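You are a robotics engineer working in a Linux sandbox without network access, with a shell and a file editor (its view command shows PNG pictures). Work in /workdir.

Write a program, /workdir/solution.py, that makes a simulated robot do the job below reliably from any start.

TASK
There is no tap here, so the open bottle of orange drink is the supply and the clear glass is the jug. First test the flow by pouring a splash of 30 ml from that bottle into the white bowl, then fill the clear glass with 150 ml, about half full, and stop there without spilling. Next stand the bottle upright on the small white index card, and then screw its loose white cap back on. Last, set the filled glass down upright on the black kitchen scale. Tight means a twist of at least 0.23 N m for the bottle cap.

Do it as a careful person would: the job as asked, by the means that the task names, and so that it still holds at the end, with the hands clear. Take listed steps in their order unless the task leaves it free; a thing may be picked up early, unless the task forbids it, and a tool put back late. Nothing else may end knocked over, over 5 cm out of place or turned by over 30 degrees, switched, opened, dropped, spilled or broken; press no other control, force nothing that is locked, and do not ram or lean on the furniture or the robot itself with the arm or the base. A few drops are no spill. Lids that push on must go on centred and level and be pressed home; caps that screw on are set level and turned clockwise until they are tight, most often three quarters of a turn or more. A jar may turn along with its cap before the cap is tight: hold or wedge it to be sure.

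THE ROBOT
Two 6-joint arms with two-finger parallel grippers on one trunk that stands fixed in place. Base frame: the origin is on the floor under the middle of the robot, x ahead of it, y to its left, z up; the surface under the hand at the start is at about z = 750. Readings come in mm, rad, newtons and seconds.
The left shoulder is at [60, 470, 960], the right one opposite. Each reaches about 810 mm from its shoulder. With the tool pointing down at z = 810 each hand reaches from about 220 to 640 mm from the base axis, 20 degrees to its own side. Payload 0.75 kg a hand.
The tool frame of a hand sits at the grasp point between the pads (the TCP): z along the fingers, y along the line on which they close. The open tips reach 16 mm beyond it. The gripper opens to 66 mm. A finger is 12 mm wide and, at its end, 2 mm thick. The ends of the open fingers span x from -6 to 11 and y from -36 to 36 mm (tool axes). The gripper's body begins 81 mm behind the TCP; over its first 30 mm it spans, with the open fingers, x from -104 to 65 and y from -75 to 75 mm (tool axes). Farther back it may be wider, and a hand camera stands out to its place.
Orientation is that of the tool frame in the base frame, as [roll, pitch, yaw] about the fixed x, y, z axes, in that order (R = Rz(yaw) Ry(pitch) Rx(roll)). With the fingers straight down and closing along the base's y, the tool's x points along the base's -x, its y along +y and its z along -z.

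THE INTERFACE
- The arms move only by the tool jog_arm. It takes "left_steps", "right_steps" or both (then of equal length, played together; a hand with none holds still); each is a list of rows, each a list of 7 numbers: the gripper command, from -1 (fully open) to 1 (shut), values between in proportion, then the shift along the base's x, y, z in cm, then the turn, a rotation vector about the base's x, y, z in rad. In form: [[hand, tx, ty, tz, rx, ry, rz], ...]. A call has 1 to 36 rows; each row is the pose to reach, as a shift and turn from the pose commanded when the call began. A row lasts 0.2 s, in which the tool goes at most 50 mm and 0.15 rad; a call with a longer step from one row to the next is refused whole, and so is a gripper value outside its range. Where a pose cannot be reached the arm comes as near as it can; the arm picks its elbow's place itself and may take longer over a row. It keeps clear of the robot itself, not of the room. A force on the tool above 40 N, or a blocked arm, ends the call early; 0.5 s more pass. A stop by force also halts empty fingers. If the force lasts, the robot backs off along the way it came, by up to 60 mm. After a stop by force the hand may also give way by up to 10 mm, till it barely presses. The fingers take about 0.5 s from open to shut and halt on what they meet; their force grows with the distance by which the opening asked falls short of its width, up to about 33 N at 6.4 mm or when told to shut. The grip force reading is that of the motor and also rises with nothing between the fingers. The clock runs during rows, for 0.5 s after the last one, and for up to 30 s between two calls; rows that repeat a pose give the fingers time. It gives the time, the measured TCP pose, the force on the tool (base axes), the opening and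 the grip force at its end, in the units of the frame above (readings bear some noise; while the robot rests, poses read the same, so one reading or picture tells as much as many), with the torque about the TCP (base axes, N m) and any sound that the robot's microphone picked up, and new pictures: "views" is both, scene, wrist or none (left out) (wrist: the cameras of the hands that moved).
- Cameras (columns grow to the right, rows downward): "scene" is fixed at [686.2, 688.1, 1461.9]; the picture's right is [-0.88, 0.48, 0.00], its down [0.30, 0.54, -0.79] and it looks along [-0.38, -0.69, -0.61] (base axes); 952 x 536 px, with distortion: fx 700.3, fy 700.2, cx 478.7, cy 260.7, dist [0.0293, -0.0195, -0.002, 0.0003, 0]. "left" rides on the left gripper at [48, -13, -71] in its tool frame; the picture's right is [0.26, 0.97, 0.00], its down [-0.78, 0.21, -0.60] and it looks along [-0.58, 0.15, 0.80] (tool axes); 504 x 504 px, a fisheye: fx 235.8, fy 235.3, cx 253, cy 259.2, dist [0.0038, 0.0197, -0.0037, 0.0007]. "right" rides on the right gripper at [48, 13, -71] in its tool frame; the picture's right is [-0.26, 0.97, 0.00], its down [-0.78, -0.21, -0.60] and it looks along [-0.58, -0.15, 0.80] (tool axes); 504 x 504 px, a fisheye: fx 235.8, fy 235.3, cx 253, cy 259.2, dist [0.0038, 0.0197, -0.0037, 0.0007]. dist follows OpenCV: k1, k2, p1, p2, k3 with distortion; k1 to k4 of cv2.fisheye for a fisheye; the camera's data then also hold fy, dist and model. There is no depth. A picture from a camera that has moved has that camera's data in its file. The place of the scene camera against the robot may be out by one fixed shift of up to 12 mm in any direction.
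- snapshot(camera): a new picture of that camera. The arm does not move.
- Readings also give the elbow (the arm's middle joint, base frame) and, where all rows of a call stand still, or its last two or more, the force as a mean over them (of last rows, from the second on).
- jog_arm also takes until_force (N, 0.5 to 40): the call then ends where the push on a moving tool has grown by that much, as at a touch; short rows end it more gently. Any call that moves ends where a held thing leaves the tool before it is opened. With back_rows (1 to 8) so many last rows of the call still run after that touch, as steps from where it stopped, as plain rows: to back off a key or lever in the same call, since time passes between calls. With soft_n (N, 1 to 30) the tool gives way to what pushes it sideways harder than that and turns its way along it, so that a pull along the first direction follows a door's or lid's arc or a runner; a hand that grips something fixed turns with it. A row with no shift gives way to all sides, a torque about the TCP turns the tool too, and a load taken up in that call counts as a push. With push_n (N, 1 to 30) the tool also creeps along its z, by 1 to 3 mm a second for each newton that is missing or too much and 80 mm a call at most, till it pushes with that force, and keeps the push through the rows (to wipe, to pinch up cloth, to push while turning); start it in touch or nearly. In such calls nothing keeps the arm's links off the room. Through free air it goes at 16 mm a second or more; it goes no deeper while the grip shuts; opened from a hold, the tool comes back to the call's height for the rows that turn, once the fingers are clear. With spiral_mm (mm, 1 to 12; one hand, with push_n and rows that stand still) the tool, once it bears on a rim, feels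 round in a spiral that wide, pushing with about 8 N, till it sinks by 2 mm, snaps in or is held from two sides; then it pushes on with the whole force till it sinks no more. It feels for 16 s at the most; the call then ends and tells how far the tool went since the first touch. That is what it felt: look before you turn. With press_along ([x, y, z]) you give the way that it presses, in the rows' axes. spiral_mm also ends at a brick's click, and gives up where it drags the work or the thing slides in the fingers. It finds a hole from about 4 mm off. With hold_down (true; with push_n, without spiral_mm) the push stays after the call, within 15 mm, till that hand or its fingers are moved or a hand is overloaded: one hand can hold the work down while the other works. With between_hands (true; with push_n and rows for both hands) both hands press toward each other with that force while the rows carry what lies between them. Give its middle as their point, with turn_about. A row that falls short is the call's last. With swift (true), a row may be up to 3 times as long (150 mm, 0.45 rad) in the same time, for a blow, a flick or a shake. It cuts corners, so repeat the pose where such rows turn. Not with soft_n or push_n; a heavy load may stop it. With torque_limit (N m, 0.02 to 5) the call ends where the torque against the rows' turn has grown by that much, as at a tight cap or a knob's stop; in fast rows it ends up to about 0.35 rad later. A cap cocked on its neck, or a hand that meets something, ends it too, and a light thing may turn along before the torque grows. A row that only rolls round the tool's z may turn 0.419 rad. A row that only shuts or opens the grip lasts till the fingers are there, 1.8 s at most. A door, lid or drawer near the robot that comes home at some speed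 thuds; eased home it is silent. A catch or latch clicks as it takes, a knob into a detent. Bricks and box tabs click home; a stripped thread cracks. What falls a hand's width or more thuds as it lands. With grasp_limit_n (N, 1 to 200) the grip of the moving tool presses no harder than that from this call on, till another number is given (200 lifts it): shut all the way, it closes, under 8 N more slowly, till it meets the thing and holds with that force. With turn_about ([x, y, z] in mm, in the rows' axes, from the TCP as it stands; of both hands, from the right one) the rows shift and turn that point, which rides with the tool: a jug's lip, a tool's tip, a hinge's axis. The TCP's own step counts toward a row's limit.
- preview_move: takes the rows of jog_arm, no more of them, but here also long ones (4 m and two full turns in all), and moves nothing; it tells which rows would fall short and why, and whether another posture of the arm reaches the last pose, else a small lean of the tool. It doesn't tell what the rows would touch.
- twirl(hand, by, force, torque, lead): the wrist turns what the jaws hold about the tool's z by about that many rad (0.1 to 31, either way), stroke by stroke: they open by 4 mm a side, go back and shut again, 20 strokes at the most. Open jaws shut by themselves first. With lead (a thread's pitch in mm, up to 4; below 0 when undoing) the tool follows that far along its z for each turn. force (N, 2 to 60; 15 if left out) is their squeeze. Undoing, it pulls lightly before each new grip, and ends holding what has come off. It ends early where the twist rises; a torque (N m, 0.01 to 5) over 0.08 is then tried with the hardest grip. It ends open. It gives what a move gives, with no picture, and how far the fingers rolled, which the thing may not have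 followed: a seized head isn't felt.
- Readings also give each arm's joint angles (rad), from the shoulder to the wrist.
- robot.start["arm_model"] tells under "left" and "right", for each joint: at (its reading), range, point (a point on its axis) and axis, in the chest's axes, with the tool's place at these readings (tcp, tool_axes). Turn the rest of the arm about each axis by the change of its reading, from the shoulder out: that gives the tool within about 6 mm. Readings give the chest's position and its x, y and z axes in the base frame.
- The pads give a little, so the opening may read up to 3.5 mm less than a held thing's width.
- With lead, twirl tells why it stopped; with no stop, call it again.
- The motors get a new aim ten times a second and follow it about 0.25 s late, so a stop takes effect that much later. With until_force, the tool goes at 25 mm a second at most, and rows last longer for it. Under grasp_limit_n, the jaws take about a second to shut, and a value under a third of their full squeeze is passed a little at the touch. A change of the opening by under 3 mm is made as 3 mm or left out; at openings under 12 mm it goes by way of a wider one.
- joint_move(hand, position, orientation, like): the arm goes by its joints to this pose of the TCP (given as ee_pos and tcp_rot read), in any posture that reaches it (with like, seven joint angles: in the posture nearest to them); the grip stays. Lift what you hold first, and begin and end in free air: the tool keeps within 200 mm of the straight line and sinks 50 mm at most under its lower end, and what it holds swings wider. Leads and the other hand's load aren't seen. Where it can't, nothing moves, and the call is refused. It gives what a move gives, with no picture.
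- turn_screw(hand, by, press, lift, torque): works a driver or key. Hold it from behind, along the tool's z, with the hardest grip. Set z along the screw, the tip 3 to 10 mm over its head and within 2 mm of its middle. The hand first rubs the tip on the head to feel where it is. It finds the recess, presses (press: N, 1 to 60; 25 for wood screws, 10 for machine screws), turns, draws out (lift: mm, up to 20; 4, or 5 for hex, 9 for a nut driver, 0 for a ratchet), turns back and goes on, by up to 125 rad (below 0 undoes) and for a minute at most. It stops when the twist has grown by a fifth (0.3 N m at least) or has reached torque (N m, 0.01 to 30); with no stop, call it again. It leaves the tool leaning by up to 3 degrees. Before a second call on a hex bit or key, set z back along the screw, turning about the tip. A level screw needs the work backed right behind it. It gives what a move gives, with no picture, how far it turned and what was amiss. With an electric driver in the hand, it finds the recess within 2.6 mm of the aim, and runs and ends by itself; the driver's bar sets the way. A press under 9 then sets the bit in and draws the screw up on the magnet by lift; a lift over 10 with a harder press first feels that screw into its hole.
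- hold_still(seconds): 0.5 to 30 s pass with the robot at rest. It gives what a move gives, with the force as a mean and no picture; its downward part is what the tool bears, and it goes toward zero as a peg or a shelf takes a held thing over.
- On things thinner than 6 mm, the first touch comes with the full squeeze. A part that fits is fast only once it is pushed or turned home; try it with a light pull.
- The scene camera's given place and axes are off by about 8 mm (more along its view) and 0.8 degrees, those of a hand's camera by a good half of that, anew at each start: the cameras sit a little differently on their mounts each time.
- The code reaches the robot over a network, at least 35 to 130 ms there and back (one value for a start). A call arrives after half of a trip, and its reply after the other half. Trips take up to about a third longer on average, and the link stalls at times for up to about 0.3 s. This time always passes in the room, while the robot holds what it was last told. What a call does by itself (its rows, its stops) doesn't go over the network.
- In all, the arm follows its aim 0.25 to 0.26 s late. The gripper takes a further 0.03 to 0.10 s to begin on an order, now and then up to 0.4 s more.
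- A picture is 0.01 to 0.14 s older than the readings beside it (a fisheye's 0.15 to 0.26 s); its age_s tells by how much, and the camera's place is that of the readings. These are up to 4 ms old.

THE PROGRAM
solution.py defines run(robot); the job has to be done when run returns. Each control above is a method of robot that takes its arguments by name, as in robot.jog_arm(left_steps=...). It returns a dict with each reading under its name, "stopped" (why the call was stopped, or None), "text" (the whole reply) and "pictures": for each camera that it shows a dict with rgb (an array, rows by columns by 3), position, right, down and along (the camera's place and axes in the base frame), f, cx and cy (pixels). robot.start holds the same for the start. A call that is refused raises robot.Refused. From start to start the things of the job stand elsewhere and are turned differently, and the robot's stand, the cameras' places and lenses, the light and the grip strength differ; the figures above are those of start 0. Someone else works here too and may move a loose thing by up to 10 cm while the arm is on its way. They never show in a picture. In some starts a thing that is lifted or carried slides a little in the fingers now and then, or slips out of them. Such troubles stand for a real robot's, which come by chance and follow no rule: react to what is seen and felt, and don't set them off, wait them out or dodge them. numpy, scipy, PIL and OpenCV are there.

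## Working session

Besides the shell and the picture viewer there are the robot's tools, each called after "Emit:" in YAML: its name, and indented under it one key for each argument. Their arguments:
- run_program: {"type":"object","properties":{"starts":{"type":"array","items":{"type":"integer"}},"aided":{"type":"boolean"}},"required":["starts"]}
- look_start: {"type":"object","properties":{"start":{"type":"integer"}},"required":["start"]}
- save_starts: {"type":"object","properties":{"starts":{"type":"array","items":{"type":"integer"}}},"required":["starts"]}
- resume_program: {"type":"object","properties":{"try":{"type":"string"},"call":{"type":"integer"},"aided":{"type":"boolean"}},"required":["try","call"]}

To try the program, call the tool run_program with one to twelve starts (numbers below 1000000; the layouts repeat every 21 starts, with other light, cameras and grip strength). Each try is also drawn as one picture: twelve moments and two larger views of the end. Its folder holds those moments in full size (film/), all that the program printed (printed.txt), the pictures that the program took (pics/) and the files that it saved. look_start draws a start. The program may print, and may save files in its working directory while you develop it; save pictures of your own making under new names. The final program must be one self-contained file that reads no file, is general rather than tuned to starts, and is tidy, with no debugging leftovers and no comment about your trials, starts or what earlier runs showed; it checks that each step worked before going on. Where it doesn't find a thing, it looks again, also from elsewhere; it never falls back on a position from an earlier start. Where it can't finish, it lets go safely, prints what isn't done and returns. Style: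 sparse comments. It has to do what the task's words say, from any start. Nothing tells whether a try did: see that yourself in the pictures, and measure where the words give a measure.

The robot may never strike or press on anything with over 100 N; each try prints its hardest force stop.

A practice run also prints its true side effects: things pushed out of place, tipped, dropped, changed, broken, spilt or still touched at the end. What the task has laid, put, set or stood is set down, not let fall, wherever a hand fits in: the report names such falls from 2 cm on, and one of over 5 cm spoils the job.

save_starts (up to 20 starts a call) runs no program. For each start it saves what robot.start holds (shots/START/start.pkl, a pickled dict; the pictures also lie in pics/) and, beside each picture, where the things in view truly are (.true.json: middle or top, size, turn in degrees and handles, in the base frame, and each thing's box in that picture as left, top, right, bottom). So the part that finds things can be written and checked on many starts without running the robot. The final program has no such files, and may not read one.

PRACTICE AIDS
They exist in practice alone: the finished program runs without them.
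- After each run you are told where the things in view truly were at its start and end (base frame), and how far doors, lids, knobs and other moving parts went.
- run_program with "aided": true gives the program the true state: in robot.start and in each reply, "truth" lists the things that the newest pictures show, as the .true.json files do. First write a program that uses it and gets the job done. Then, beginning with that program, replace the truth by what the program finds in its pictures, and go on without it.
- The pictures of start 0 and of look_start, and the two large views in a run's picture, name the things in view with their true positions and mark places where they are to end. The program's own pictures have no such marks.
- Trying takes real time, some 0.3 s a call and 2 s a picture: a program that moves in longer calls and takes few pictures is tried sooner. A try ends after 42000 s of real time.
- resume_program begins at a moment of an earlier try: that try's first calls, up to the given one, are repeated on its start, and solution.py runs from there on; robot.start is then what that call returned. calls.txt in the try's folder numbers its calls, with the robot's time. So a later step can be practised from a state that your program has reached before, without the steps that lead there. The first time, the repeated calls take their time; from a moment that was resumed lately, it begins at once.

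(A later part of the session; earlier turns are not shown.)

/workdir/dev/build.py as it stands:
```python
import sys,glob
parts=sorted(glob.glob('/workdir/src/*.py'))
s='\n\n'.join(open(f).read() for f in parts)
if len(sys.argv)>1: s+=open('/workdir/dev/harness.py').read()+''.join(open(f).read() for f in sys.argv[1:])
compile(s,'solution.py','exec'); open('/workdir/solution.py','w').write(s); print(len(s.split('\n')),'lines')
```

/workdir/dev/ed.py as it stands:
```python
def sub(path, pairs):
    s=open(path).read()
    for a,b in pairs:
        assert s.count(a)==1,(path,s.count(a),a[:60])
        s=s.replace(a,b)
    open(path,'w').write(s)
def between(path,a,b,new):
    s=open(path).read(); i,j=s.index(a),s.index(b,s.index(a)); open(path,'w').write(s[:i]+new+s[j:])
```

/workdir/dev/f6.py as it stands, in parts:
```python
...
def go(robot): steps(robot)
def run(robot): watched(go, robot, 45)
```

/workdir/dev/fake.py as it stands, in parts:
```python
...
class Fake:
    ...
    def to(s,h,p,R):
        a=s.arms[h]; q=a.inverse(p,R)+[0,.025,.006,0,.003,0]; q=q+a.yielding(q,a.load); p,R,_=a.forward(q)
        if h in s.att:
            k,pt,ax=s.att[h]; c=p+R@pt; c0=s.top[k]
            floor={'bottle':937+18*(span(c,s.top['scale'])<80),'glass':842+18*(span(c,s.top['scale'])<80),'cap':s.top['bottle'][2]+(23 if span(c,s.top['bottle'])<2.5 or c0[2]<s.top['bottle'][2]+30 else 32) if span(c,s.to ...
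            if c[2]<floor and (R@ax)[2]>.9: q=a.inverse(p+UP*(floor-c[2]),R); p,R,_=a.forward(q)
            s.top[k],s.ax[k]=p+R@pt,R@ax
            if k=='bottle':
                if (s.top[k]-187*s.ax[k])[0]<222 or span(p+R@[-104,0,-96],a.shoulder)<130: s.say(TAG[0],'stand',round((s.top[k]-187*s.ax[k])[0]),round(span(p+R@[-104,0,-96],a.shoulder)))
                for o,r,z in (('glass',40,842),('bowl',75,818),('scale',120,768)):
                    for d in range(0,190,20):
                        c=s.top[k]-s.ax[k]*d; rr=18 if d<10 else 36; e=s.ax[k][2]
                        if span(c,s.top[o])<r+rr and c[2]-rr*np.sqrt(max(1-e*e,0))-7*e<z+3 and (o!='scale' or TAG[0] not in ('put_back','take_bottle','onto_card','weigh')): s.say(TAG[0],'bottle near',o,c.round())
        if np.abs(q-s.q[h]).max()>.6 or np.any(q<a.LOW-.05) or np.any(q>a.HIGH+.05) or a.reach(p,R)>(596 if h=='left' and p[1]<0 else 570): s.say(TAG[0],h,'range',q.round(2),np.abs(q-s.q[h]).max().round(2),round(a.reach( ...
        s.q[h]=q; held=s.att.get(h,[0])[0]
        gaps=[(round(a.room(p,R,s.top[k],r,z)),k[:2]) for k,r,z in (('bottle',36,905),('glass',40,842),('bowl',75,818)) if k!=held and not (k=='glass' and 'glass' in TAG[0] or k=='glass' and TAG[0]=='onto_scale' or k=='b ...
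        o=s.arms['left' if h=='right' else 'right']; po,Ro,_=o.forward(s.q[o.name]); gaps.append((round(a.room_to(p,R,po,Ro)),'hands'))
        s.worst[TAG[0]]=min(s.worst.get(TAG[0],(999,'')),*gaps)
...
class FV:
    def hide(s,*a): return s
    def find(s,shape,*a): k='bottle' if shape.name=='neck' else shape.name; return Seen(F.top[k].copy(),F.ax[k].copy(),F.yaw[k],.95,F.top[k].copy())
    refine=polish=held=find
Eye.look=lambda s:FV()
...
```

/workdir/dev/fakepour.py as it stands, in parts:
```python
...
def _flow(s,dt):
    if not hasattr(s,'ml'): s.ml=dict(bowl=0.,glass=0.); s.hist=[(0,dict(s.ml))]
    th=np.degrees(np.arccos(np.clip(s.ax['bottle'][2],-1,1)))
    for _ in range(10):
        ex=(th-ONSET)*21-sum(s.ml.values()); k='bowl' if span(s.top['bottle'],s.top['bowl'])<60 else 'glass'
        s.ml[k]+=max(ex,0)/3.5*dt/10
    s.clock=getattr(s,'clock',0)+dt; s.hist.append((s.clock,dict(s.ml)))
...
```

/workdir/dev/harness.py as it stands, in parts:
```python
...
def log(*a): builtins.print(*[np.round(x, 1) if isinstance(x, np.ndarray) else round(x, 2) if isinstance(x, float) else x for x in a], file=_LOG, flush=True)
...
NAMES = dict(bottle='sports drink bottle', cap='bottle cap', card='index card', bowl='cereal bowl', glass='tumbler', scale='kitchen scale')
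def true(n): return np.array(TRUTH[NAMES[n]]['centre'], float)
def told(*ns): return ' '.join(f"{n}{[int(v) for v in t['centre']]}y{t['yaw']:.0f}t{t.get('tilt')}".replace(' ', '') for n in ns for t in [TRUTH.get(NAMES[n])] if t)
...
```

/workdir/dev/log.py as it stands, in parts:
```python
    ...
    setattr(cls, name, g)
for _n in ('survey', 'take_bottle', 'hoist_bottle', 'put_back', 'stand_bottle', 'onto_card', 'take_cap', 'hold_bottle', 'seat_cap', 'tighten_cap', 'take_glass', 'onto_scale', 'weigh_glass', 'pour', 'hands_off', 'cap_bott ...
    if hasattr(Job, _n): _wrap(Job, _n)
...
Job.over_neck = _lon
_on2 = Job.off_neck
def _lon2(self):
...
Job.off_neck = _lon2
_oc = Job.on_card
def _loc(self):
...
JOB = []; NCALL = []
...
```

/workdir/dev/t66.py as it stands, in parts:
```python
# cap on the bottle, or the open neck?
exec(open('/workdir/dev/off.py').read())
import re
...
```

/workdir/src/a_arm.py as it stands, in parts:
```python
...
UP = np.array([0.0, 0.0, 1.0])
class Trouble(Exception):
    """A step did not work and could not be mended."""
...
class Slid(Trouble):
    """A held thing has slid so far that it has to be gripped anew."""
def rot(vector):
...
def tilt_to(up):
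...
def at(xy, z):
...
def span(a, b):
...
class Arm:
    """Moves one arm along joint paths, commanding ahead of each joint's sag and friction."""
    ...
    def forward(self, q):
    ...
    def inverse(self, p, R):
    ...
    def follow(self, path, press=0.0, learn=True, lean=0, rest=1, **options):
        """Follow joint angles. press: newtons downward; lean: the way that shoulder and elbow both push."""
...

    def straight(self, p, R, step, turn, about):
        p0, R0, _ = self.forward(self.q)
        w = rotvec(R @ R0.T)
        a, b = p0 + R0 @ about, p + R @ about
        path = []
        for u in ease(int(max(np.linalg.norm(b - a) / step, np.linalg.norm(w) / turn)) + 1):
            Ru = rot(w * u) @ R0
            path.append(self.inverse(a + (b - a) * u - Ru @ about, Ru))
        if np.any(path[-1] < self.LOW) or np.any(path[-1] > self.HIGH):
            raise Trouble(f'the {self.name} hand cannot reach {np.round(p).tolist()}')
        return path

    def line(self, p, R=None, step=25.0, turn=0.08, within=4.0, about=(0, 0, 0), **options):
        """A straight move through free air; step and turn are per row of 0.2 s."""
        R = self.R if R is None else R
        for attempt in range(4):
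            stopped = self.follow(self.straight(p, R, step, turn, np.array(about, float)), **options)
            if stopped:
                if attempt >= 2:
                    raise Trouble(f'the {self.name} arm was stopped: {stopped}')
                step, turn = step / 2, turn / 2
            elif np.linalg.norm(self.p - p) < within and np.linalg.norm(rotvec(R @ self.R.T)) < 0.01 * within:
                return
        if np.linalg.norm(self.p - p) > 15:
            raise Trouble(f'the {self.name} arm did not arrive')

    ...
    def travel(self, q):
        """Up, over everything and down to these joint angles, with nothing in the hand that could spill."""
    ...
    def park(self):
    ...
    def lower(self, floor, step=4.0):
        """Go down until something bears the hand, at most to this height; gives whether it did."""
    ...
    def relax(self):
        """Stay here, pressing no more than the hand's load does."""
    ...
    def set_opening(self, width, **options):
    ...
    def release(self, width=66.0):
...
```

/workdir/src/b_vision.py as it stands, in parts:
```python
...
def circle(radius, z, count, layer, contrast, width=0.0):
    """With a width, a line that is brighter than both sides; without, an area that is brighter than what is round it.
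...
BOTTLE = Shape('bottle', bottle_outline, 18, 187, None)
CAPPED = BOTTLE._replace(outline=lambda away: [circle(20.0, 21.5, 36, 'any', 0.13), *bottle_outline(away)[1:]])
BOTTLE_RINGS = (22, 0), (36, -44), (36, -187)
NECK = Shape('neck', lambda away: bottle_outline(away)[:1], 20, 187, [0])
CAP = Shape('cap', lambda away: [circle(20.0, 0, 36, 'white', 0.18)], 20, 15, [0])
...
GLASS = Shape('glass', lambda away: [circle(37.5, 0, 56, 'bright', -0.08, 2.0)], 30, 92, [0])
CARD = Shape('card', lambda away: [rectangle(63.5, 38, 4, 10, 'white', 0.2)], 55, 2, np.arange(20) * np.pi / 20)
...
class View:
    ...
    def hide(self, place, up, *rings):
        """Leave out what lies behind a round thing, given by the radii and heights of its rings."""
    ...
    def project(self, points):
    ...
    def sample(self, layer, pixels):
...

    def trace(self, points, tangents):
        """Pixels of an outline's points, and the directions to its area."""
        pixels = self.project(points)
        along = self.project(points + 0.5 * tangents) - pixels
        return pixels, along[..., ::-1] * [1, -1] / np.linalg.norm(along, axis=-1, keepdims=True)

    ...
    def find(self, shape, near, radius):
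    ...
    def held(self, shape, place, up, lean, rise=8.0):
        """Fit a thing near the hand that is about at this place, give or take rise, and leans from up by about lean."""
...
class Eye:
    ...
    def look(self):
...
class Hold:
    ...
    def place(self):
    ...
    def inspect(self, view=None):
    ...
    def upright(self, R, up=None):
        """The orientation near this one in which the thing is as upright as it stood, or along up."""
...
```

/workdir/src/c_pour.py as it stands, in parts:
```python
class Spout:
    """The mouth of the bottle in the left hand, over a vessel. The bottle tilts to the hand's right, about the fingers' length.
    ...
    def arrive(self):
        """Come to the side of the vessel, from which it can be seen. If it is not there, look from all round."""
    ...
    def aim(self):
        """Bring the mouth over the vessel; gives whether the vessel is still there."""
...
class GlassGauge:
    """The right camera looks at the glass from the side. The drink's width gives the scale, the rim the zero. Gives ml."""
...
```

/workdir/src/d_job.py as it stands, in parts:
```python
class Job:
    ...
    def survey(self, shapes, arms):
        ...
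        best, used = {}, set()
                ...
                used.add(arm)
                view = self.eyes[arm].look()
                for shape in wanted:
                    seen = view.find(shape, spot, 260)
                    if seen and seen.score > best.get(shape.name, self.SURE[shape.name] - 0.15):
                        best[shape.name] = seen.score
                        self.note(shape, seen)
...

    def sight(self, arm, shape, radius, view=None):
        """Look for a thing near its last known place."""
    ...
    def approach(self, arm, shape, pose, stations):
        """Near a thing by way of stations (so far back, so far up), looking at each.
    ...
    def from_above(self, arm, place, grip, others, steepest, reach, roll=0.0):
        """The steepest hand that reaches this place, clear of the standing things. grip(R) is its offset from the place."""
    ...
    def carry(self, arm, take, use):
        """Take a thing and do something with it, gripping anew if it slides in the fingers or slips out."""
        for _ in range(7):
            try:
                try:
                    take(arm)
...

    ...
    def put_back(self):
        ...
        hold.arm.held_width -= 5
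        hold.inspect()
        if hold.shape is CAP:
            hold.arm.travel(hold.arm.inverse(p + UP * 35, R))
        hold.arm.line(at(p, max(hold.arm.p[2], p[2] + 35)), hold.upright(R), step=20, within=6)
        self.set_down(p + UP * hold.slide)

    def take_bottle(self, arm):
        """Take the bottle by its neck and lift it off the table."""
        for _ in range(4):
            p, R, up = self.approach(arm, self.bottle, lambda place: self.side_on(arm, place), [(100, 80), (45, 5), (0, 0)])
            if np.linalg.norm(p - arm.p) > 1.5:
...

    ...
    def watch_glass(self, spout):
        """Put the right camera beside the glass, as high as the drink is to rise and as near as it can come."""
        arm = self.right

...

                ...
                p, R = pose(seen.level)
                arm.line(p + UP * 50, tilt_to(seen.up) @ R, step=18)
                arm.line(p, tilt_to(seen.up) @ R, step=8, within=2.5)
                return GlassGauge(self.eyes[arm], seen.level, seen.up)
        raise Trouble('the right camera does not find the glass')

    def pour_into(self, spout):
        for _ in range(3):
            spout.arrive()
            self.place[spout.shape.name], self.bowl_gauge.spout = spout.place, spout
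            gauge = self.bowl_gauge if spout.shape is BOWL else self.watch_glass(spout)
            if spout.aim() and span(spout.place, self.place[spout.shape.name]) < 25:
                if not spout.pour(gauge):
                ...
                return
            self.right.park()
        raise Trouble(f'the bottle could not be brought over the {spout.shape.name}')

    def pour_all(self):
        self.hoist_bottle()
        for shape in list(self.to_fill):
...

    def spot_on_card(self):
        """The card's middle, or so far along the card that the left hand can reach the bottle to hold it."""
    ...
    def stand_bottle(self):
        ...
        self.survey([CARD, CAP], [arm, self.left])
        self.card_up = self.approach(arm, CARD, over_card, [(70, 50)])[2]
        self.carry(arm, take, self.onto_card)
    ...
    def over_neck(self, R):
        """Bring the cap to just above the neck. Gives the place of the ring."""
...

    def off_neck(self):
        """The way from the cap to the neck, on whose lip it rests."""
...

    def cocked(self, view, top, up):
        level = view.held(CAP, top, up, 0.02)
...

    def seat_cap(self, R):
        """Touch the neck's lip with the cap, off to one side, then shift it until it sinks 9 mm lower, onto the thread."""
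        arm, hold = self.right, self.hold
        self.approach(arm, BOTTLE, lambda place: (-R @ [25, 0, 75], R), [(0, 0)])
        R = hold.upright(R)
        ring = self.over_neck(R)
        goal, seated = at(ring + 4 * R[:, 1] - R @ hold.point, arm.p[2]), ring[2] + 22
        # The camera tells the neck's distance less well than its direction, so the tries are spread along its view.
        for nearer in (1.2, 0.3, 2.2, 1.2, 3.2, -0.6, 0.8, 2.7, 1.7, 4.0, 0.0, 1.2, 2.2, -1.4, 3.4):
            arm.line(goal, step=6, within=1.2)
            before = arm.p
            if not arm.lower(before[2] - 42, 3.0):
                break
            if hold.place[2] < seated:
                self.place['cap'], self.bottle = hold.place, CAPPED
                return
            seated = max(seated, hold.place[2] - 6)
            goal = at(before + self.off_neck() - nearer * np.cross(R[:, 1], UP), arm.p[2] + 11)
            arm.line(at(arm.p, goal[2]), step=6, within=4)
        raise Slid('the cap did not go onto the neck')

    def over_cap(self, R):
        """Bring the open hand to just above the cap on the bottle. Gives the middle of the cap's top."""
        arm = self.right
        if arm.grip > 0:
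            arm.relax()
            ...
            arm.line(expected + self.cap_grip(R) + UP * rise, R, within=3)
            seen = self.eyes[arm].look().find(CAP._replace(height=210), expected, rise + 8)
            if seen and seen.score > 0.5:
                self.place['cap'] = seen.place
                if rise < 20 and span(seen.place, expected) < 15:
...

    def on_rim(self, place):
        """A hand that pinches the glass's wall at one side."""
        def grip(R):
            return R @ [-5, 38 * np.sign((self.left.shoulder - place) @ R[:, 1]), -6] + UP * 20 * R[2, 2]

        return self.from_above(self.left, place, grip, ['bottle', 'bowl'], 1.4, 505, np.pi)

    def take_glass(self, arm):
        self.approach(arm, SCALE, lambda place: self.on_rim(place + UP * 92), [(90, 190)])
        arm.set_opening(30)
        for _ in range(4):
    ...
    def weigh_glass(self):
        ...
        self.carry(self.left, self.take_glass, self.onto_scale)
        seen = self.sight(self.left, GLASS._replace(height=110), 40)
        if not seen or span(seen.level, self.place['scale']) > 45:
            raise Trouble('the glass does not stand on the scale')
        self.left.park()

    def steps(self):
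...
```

```bash
cd /workdir && cat > tmp/e24.py <<'EOF'
import sys; sys.path.insert(0,'/workdir/dev')
from ed import *
D='/workdir/src/d_job.py'
sub(D,[
("""        self.right.park()
        self.left.release()
""","""        self.right.park()
        # Open fingers would sink onto the bottle's shoulder if the arm still leaned on it.
        self.left.follow([self.left.q], learn=False, lean=-1)
        self.left.release()
"""),
("        for _ in range(7):\n            try:\n                try:","        for _ in range(10):\n            try:\n                try:"),
("""        hold.inspect()
        if hold.shape is CAP:
            hold.arm.travel(hold.arm.inverse(p + UP * 35, R))
""","""        hold.inspect()
        if hold.shape is CAP:
            hold.arm.travel(hold.arm.inverse(p + UP * 35, R))
        elif hold.shape is not GLASS:
            away = at(p + R @ hold.first - self.place['glass'], 0)
            p = p + away * max(90 / np.linalg.norm(away) - 1, 0)
"""),
("""        \"\"\"Put the right camera beside the glass, as high as the drink is to rise and as near as it can come.\"\"\"
""","""        \"\"\"Put the right camera beside the glass, as high as the drink is to rise. Gives no gauge if the glass has gone.\"\"\"
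"""),
("""                arm.line(p + UP * 50, tilt_to(seen.up) @ R, step=18)
                arm.line(p, tilt_to(seen.up) @ R, step=8, within=2.5)
                return GlassGauge(self.eyes[arm], seen.level, seen.up)
        raise Trouble('the right camera does not find the glass')
""","""                arm.line(p + UP * 62, tilt_to(seen.up) @ R, step=18)
                if arm.lower(p[2] + 10, 10):
                    break
                arm.line(p, tilt_to(seen.up) @ R, step=8, within=2.5)
                return GlassGauge(self.eyes[arm], seen.level, seen.up)
        return None
"""),
("""        for _ in range(3):
            spout.arrive()""","""        for _ in range(4):
            spout.arrive()"""),
("            if spout.aim() and span(","            if gauge and spout.aim() and span("),
("""    def spot_on_card(self):""","""    def draw_card(self):
        \"\"\"Where the left hand could not reach a bottle on the card, a fingertip draws the card a little nearer.\"\"\"
        arm, far = self.right, span(self.place['card'], self.left.shoulder)

        def pose(place):
            return self.from_above(arm, place, lambda R: -R @ [11, 0, 16], ['bottle', 'glass'], 1.3, 535)

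        if far > 805:
            p, R, _ = self.approach(arm, CARD, pose, [(110, 0)])
            arm.set_opening(0)
            arm.line(p + UP * 22, R, step=14, within=2.5)
            if arm.lower(p[2] - 30):
                pull = at(self.left.shoulder - p, 0) * min(far - 795, 35) / far
                arm.follow(arm.straight(arm.p + pull, arm.R, 4.0), press=3.0)
            arm.line(arm.p + UP * 50)
            arm.release()

    def spot_on_card(self):"""),
("""        self.card_up = self.approach(""","""        self.draw_card()
        self.card_up = self.approach("""),
("""            seen = self.eyes[arm].look().find(CAP._replace(height=210), expected, rise + 8)
            if seen and seen.score > 0.5:
""","""            view = self.eyes[arm].look()
            seen = view.find(CAP._replace(height=210), expected, rise + 8)
            # An open neck is as round as the cap, but dark inside.
            if seen and seen.score > 0.5 and view.whiteness(seen.place, 12) > 115:
"""),
("""        seen = self.sight(self.left, GLASS._replace(height=110), 40)
        if not seen or span(seen.level, self.place['scale']) > 45:
            raise Trouble('the glass does not stand on the scale')
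        self.left.park()
""","""        seen = self.eyes[self.left].look().find(GLASS._replace(height=110), self.place['glass'], 40)
        self.left.park()
        if not seen or seen.score < 0.3 or span(seen.level, self.place['scale']) > 45:
            raise Trouble('the glass does not stand on the scale')
"""),
])
between(D,"    def off_neck(self):","    def cocked(","""    def neck_under(self, neck, up):
        \"\"\"A better place for the neck's lip, now that the cap rests on it and so tells its height.\"\"\"
        arm, hold = self.right, self.hold
        view = self.eyes[arm].look()
        hold.inspect(view)
        axis = arm.R @ hold.axis
        if self.cocked(view, hold.place, axis):
            arm.line(arm.p + UP * 25, step=8, within=6)
            raise Slid('the cap has turned in the fingers')
        neck = at(neck, hold.place[2] - 15)
        seen = view.hide(hold.place, axis, (21, 0), (21, -15)).held(NECK, neck - 17.5 * up, up, 0.01, 0.3)
        shift = at(seen.place + 17.5 * up - neck, 0) * (seen.score > 0.45)
        return neck + shift * 6 / max(np.linalg.norm(shift), 6)

""")
between(D,"    def seat_cap(self, R):","    def over_cap(","""    def seat_cap(self, R):
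        \"\"\"Hook the cap's near edge over the neck's lip, then level it: it sinks 9 mm, onto the thread.\"\"\"
        arm, hold = self.right, self.hold
        self.approach(arm, BOTTLE, lambda place: (-R @ [25, 0, 75], R), [(0, 0)])
        R = hold.upright(R)
        up, ahead, tilted = R @ hold.axis, np.cross(R[:, 1], UP), rot(-0.08 * R[:, 1]) @ R
        neck, highest = self.over_neck(R) - 28 * (up - UP), -np.inf
        for short in (6, 8, 4, 6, 10, 6, 3, 8):
            edge = hold.point - 15 * hold.axis
            arm.line(at(neck - short * ahead - tilted @ edge, arm.p[2]), tilted, step=6, within=1.2)
            if not arm.lower(arm.p[2] - 42, 3.0):
                break
            highest = max(highest, hold.place[2])
            neck = self.neck_under(neck, up)
            edge = hold.point - 15 * hold.axis
            arm.follow(arm.straight(at(neck + 4 * ahead - tilted @ edge, arm.p[2]), tilted, 1.2), press=3.0)
            arm.follow(arm.straight(arm.p + (arm.R - R) @ edge + ahead - 5 * UP, R, 1.2, 0.02, edge), press=3.0, rest=3)
            arm.relax()
            if hold.place[2] < highest - 5.5:
                self.place['cap'], self.bottle = hold.place, CAPPED
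                return
            arm.line(arm.p + UP * (highest + 11 - hold.place[2]), step=6, within=4)
        raise Slid('the cap did not go onto the neck')

""")
between(D,"    def on_rim(self, place):","    def take_glass(","""    def on_rim(self, place):
        \"\"\"A hand that pinches the glass's wall at one side, with the fingers' lower edges clear of the rim behind.\"\"\"
        def grip(R):
            slope = np.tan(np.arcsin(-R[2, 2]) - 0.35)
            depth, side = np.clip(26 * slope, 14, 27), np.sign((self.left.shoulder - place) @ R[:, 1])
            return R @ [-1, 38 * side, -16] + np.cross(UP, R[:, 1]) * (depth / slope - 9) / 2 - UP * depth

        return self.from_above(self.left, place, grip, ['bottle', 'bowl'], 1.4, 535, np.pi)

""")
sub('/workdir/src/a_arm.py',[
("""    def straight(self, p, R, step, turn, about):
        p0, R0, _ = self.forward(self.q)
""","""    def straight(self, p, R, step, turn=0.08, about=np.zeros(3)):
        \"\"\"The joint angles along which a point of the tool goes straight; step and turn are per row of 0.2 s.\"\"\"
        p0, R0, _ = self.forward(self.q)
"""),
("within=4.0, about=(0, 0, 0), **options):\n        \"\"\"A straight move through free air; step and turn are per row of 0.2 s.\"\"\"","within=4.0):\n        \"\"\"A straight move through free air.\"\"\""),
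("self.follow(self.straight(p, R, step, turn, np.array(about, float)), **options)","self.follow(self.straight(p, R, step, turn))"),
])
sub('/workdir/src/b_vision.py',[
("""    def trace(self, points, tangents):""","""    def whiteness(self, place, radius):
        return np.median(self.sample(self.layers['white'], self.project(place + circle(radius, 0, 36, None, 0).points)))

    def trace(self, points, tangents):"""),
])
EOF
python3 tmp/e24.py; grep -n "about=\|\.line(.*learn\|\.line(.*lean\|\.line(.*press" src/*.py; cat dev/t66.py | head -30; cat dev/off.py
```

```text
src/a_arm.py:236:    def straight(self, p, R, step, turn=0.08, about=np.zeros(3)):
# cap on the bottle, or the open neck?
exec(open('/workdir/dev/off.py').read())
import re
ims=[]
for r in sorted(glob.glob('/workdir/runs/023_*'),key=lambda s:int(s.split('start')[-1])):
    run=r.split('/')[-1]; L=open(r+'/log.txt').read().split('\n')
    P=[m for l in L for m in [re.match(r'  find tighten_cap cap (\S+) ?(?:\[(.*?)\])?',l)] if m]
    k=0; out=[]
    for e,eye,v,b in views(run):
        if e['tag']=='tighten_cap' and eye.arm.name=='right' and k<len(P):
            m=P[k]; k+=1
            if not m[2]: continue
            s=v.refine(CAP._replace(height=210),np.array(m[2].split(),float),0.)
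            pts=s.place+np.vstack([circle(q,0,24,None,0).points for q in (4,8,12)])@tilt_to(s.up).T
            px=v.project(pts); pale=v.sample(v.layers['pale'],px); w=v.sample(v.layers['white'],px); dr=v.sample(v.layers['drink'],px)
            on=np.linalg.norm((tr(e,'cap')-tr(e,'bottle'))[:2])<5
            out.append(f"{'' if on else 'OPEN '}{float(m[1]):.2f}/p{np.percentile(pale,25):.2f}/w{np.median(w):.0f}/z{s.place[2]:.0f}")
            if k<=2: ims.append(crop(v,posedpts(v,CAP,s),run[9:],220,1.8))
    print(run,*out[:9])
sheet(ims,6,'/workdir/view/a.png')
import sys,pickle,json,glob,numpy as np,cv2
sys.path.insert(0,'/workdir/dev')
exec('\n\n'.join(open(f).read() for f in sorted(glob.glob('/workdir/src/*.py'))))
NAMES = dict(bottle='sports drink bottle', cap='bottle cap', card='index card', bowl='cereal bowl', glass='tumbler', scale='kitchen scale')
class Fake:
    Refused=KeyError
    def __init__(s,n): s.start=pickle.load(open(f'/workdir/shots/{n}/start.pkl','rb'))
def layout(n):
    out={}
    for m in (n,(n+21)%42):
      for f in glob.glob(f'/workdir/shots/{m}/pics/*.true.json'):
        for t in json.load(open(f))['things']:
            for k,v in NAMES.items():
                if t['name']==v and t['centre'][0]<720: out.setdefault(k,np.array(t['centre']+[np.radians(t['yaw'])]))
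    return out
def calls(run):
    out=[]
    with open(f'/workdir/runs/{run}/calls.pkl','rb') as f:
        for _ in range(100000):
            try: out.append(pickle.load(f))
            except Exception: break
    return out
def decoded(p): return {**p,'rgb':cv2.imdecode(p['rgb'],1)}
SH=dict(bottle=BOTTLE,bowl=BOWL,glass=GLASS,cap=CAP,card=CARD,scale=SCALE)
np.set_printoptions(linewidth=200,suppress=True,precision=2)
def views(run):
    """yields (entry, eye, view, bot) for every hand picture of a run"""
    f=Fake.__new__(Fake); n=int(run.split('start')[-1]); import os
    f.start=pickle.load(open(f'/workdir/runs/{run}/start.pkl' if os.path.exists(f'/workdir/runs/{run}/start.pkl') else f'/workdir/shots/{n}/start.pkl','rb'))
    b=Bot(f); eyes={a.name:Eye(a) for a in (b.left,b.right)}
    for i,e in enumerate(calls(run)):
        b.state.update(e); e['i']=i
        for h,p in e['pictures'].items():
            if h in eyes: yield e,eyes[h],eyes[h].view(decoded(p)),b
def tr(e,n):
    t=e['truth'].get(NAMES['bottle' if n=='neck' else n]); return None if t is None else np.array(t['centre'],float)
def posedpts(v,shape,s):
    T=Rotation.align_vectors([s.up],[UP])[0].as_matrix(); yaw=np.arctan2(*(s.place-v.centre)[1::-1]) if shape.yaws is None else s.yaw
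    return np.vstack([s.place+e.points@(T@rot_z(yaw)).T for e in shape.outline(span(s.place,v.centre))])
def crop(v,P,text='',size=300,margin=1.5,Q=None):
    uv=v.project(P); c=(uv.min(0)+uv.max(0))/2; h=max(np.ptp(uv,axis=0).max()/2*margin,25); k=size/2/h
    im=v.lens['rgb'][:,:,::-1].copy(); im[v.clear==0]//=2
    im=cv2.warpAffine(im,np.array([[k,0,size/2-k*c[0]],[0,k,size/2-k*c[1]]]),(size,size),flags=cv2.INTER_CUBIC)
    for p in uv: cv2.circle(im,tuple(((p-c)*k+size/2).round().astype(int)),1,(0,255,0),-1)
    for p in ([] if Q is None else v.project(Q)): cv2.circle(im,tuple(((p-c)*k+size/2).round().astype(int)),1,(255,0,255),-1)
    cv2.putText(im,text,(3,14),0,.45,(0,255,255),1); return im
def sheet(ims,cols,out):
    ims=list(ims)
    while len(ims)%cols: ims.append(np.zeros_like(ims[0]))
    cv2.imwrite(out,np.vstack([np.hstack(ims[i:i+cols]) for i in range(0,len(ims),cols)]))
```

```bash
cd /workdir && cat > tmp/e25.py <<'EOF'
import sys; sys.path.insert(0,'/workdir/dev')
from ed import *
sub('/workdir/src/d_job.py',[("self.over_neck(R) - 28 * (up - UP)","self.over_neck(R) - 15 * (up - UP)")])
between('/workdir/dev/log.py',"_on2 = Job.off_neck","_oc = Job.on_card","""_on2 = Job.neck_under
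def _lon2(self, neck, up):
    d = _on2(self, neck, up); R = self.right.R; ah = np.cross(R[:, 1], UP); F = np.array([ah, R[:, 1]]); h = self.hold
    log('  neck_under moved', F @ (d - neck), 'miss', F @ (d - h.place + 15 * R @ h.axis), 'true', F @ (true('bottle') - true('cap')), 'z', h.place[2], told('cap', 'bottle')); return d
Job.neck_under = _lon2
_rx = Arm.relax
def _lrx(self):
    _rx(self)
    if TAG[0] == 'seat_cap':
        R = self.R; F = np.array([np.cross(R[:, 1], UP), R[:, 1]]); log('  relaxed z', JOB[0].hold.place[2], 'true', F @ (true('bottle') - true('cap')), told('cap', 'bottle'))
Arm.relax = _lrx
_dc = Job.draw_card
def _ldc(self):
    a, ya = true('card'), TRUTH[NAMES['card']]['yaw']; far = span(self.place['card'], self.left.shoulder); _dc(self)
    log('DRAW far', far, 'true', span(a, self.left.shoulder), '->', span(true('card'), self.left.shoulder), 'moved', true('card') - a, 'yaw', TRUTH[NAMES['card']]['yaw'] - ya)
Job.draw_card = _ldc
""")
sub('/workdir/dev/log.py',[("'hands_off', 'cap_bottle', 'watch_glass')","'hands_off', 'cap_bottle', 'watch_glass', 'draw_card')")])
sub('/workdir/dev/fake.py',[("        if h in s.att:\n            k,pt,ax=s.att[h]; c=p+R@pt","""        tip=p+R@[11,0,16]
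        if tip[2]<752 and s.w[h]<5:
            q=a.inverse(p+UP*(752-tip[2]),R); p,R,_=a.forward(q)
            if getattr(s,'tip',None) is not None: s.top['card']=s.top['card']+at(tip-s.tip,0)
            s.tip=tip
        else: s.tip=None
        if h in s.att:
            k,pt,ax=s.att[h]; c=p+R@pt"""),
("    def hide(s,*a): return s\n","    def hide(s,*a): return s\n    def whiteness(s,*a): return 200\n")])
EOF
python3 tmp/e25.py
cat > dev/f8.py <<'EOF'
# seat trials with an injected bias; the vessel's score from the pouring pose
BIAS = [np.zeros(2)]
def _biased(name):
    f = getattr(Job, name)
    def g(self, *a):
        R = self.right.R; b = BIAS[0][0] * np.cross(R[:, 1], UP) + BIAS[0][1] * R[:, 1]
        if name == 'neck_under': return f(self, a[0] - b, a[1]) + b
        return f(self, *a) + b
    setattr(Job, name, g)
_biased('over_neck'); _biased('neck_under')
_sc = Job.seat_cap; _N = [0]
def _trials(self, R):
    arm = self.right
    for b in ([(4, 0), (-4, 0), (0, 2), (1, -2)] if not _N[0] else []) + [(0, 0)]:
        _N[0] += 1; BIAS[0] = np.array(b, float); n = len(NCALL); log('TRIAL', b)
        try: _sc(self, R); log('SEATED', b, len(NCALL) - n, told('cap', 'bottle'))
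        except Slid:
            log('NOT SEATED', b, told('cap', 'bottle'))
            if b == (0, 0): raise
        if b != (0, 0):
            self.bottle = BOTTLE; arm.line(arm.p + UP * 12, step=3, within=6); arm.line(arm.p + UP * 30, step=8, within=6)
Job.seat_cap = _trials
_aim = Spout.aim
def _laim(self):
    r = _aim(self); old = TAG[0]; TAG[0] = 'over'; self.hold.view(*BOTTLE_RINGS).find(self.shape, self.place, 25); TAG[0] = old; return r
Spout.aim = _laim
EOF
python3 dev/build.py dev/log.py dev/f6.py && cd tmp && python3 ../dev/fake.py $(seq 0 20) | cut -c1-200 | head -50; grep -a "DRAW" log.txt | tail -2
```

```text
1719 lines
[0, 0] wet s 0 0 472 turn 4.77
[0, 0] wet s 0 1 476 turn 4.76
  !! pour stand 224 129 ['steps', 'pour', 'pour_all', 'pour_into', 'arrive', 'sweep', '_c3', '_j']
  !! hands_off right range [ 0.51  0.56  0.89  0.2   1.58 -1.06] 0.08 570 ['steps', 'cap_bottle', 'screw_on', 'tighten_cap', 'hands_off', 'line', '_c3', '_j']
[0, 0] wet s 0 2 520 turn 4.76
[0, 0] wet s 0 3 513 turn 4.75 seat_cap:10hands
  !! hands_off right range [ 0.43  0.59  0.87  0.34  1.51 -1.12] 0.08 572 ['steps', 'cap_bottle', 'screw_on', 'tighten_cap', 'hands_off', 'line', '_c3', '_j']
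  !! tighten_cap right range [ 0.43  0.58  0.88  0.34  1.51 -1.12] 0.07 571 ['steps', 'cap_bottle', 'screw_on', 'tighten_cap', 'travel', 'swing', '_c3', '_j']
[0, 0] wet s 0 4 589 turn 4.76
[0, 0] wet s 0 5 527 turn 4.76
[0, 0] wet s 0 6 467 turn 4.76
[0, 0] wet s 0 7 458 turn 4.75 seat_cap:8hands tighten_:13hands
[0, 0] wet s 0 8 474 turn 4.76
[0, 0] wet s 0 9 599 turn 4.75 seat_cap:13hands
[0, 0] wet s 0 10 451 turn 4.76 seat_cap:10hands
  !! take_bottle bottle near glass [564.  18. 824.] ['steps', 'stand_bottle', 'take', 'take_bottle', 'pick_up', '_c3', '_j']
[0, 0] wet s 0 11 508 turn 4.76 seat_cap:11hands
[0, 0] wet s 0 12 585 turn 4.76
[0, 0] wet s 0 13 501 turn 4.76
[0, 0] wet s 0 14 538 turn 4.77
[0, 0] wet s 0 15 442 turn 4.76 seat_cap:10hands
  !! hands_off right range [ 0.57  0.57  0.87  0.2   1.58 -1.06] 0.08 572 ['steps', 'cap_bottle', 'screw_on', 'tighten_cap', 'hands_off', 'line', '_c3', '_j']
  !! tighten_cap right range [ 0.57  0.56  0.88  0.2   1.58 -1.07] 0.08 571 ['steps', 'cap_bottle', 'screw_on', 'tighten_cap', 'travel', 'swing', '_c3', '_j']
[0, 0] wet s 0 16 504 turn 4.76
[0, 0] wet s 0 17 462 turn 4.76 seat_cap:10hands
[0, 0] wet s 0 18 444 turn 4.76
  !! pour right range [ 1.08  0.49  0.76 -0.    1.91  1.07] 0.0 582 ['steps', 'pour', 'park', 'travel', 'draw_in', 'stretch', 'swing', 'take_over', '_c3', 'joint_move']
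[0, 0] wet s 0 19 443 turn 4.76
[0, 0] wet s 0 20 502 turn 4.76
DRAW far 748.04 true 748.04 -> 748.04 moved [0. 0. 0.] yaw 0.0
DRAW far 826.65 true 826.65 -> 798.24 moved [-14.7  24.3   0. ] yaw 0.0
```

```bash
cd /workdir && python3 dev/build.py dev/log.py dev/f6.py dev/f8.py && sed -i 's/watched(go, robot, 45)/watched(go, robot, 55)/' solution.py && cd tmp && python3 ../dev/fake.py 4 11 | cut -c1-200 | head; grep -a "SEATED\|TRIAL" log.txt | head -12
```

```text
1745 lines
  !! hands_off right range [ 0.43  0.59  0.87  0.34  1.51 -1.12] 0.08 572 ['steps', 'cap_bottle', 'screw_on', 'tighten_cap', 'hands_off', 'line', '_c3', '_j']
  !! tighten_cap right range [ 0.43  0.58  0.88  0.34  1.51 -1.12] 0.07 571 ['steps', 'cap_bottle', 'screw_on', 'tighten_cap', 'travel', 'swing', '_c3', '_j']
[0, 0] wet s 0 4 823 turn 4.76
  !! take_bottle bottle near glass [564.  18. 824.] ['steps', 'stand_bottle', 'take', 'take_bottle', 'pick_up', '_c3', '_j']
[0, 0] wet s 0 11 508 turn 4.76 seat_cap:11hands
TRIAL (4, 0)
SEATED (4, 0) 15 cap[533,-182,952]y-90t0 bottle[525,-181,852]y3t0
TRIAL (-4, 0)
SEATED (-4, 0) 15 cap[525,-183,952]y-90t0 bottle[525,-181,852]y3t0
TRIAL (0, 2)
SEATED (0, 2) 15 cap[529,-181,952]y-90t0 bottle[525,-181,852]y3t0
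TRIAL (1, -2)
NOT SEATED (1, -2) cap[531,-185,972]y-90t0 bottle[525,-181,852]y3t0
TRIAL (0, 0)
SEATED (0, 0) 15 cap[529,-183,952]y-90t0 bottle[525,-181,852]y3t0
TRIAL (0, 0)
SEATED (0, 0) 15 cap[547,-171,952]y-90t0 bottle[543,-168,852]y-169t0
```

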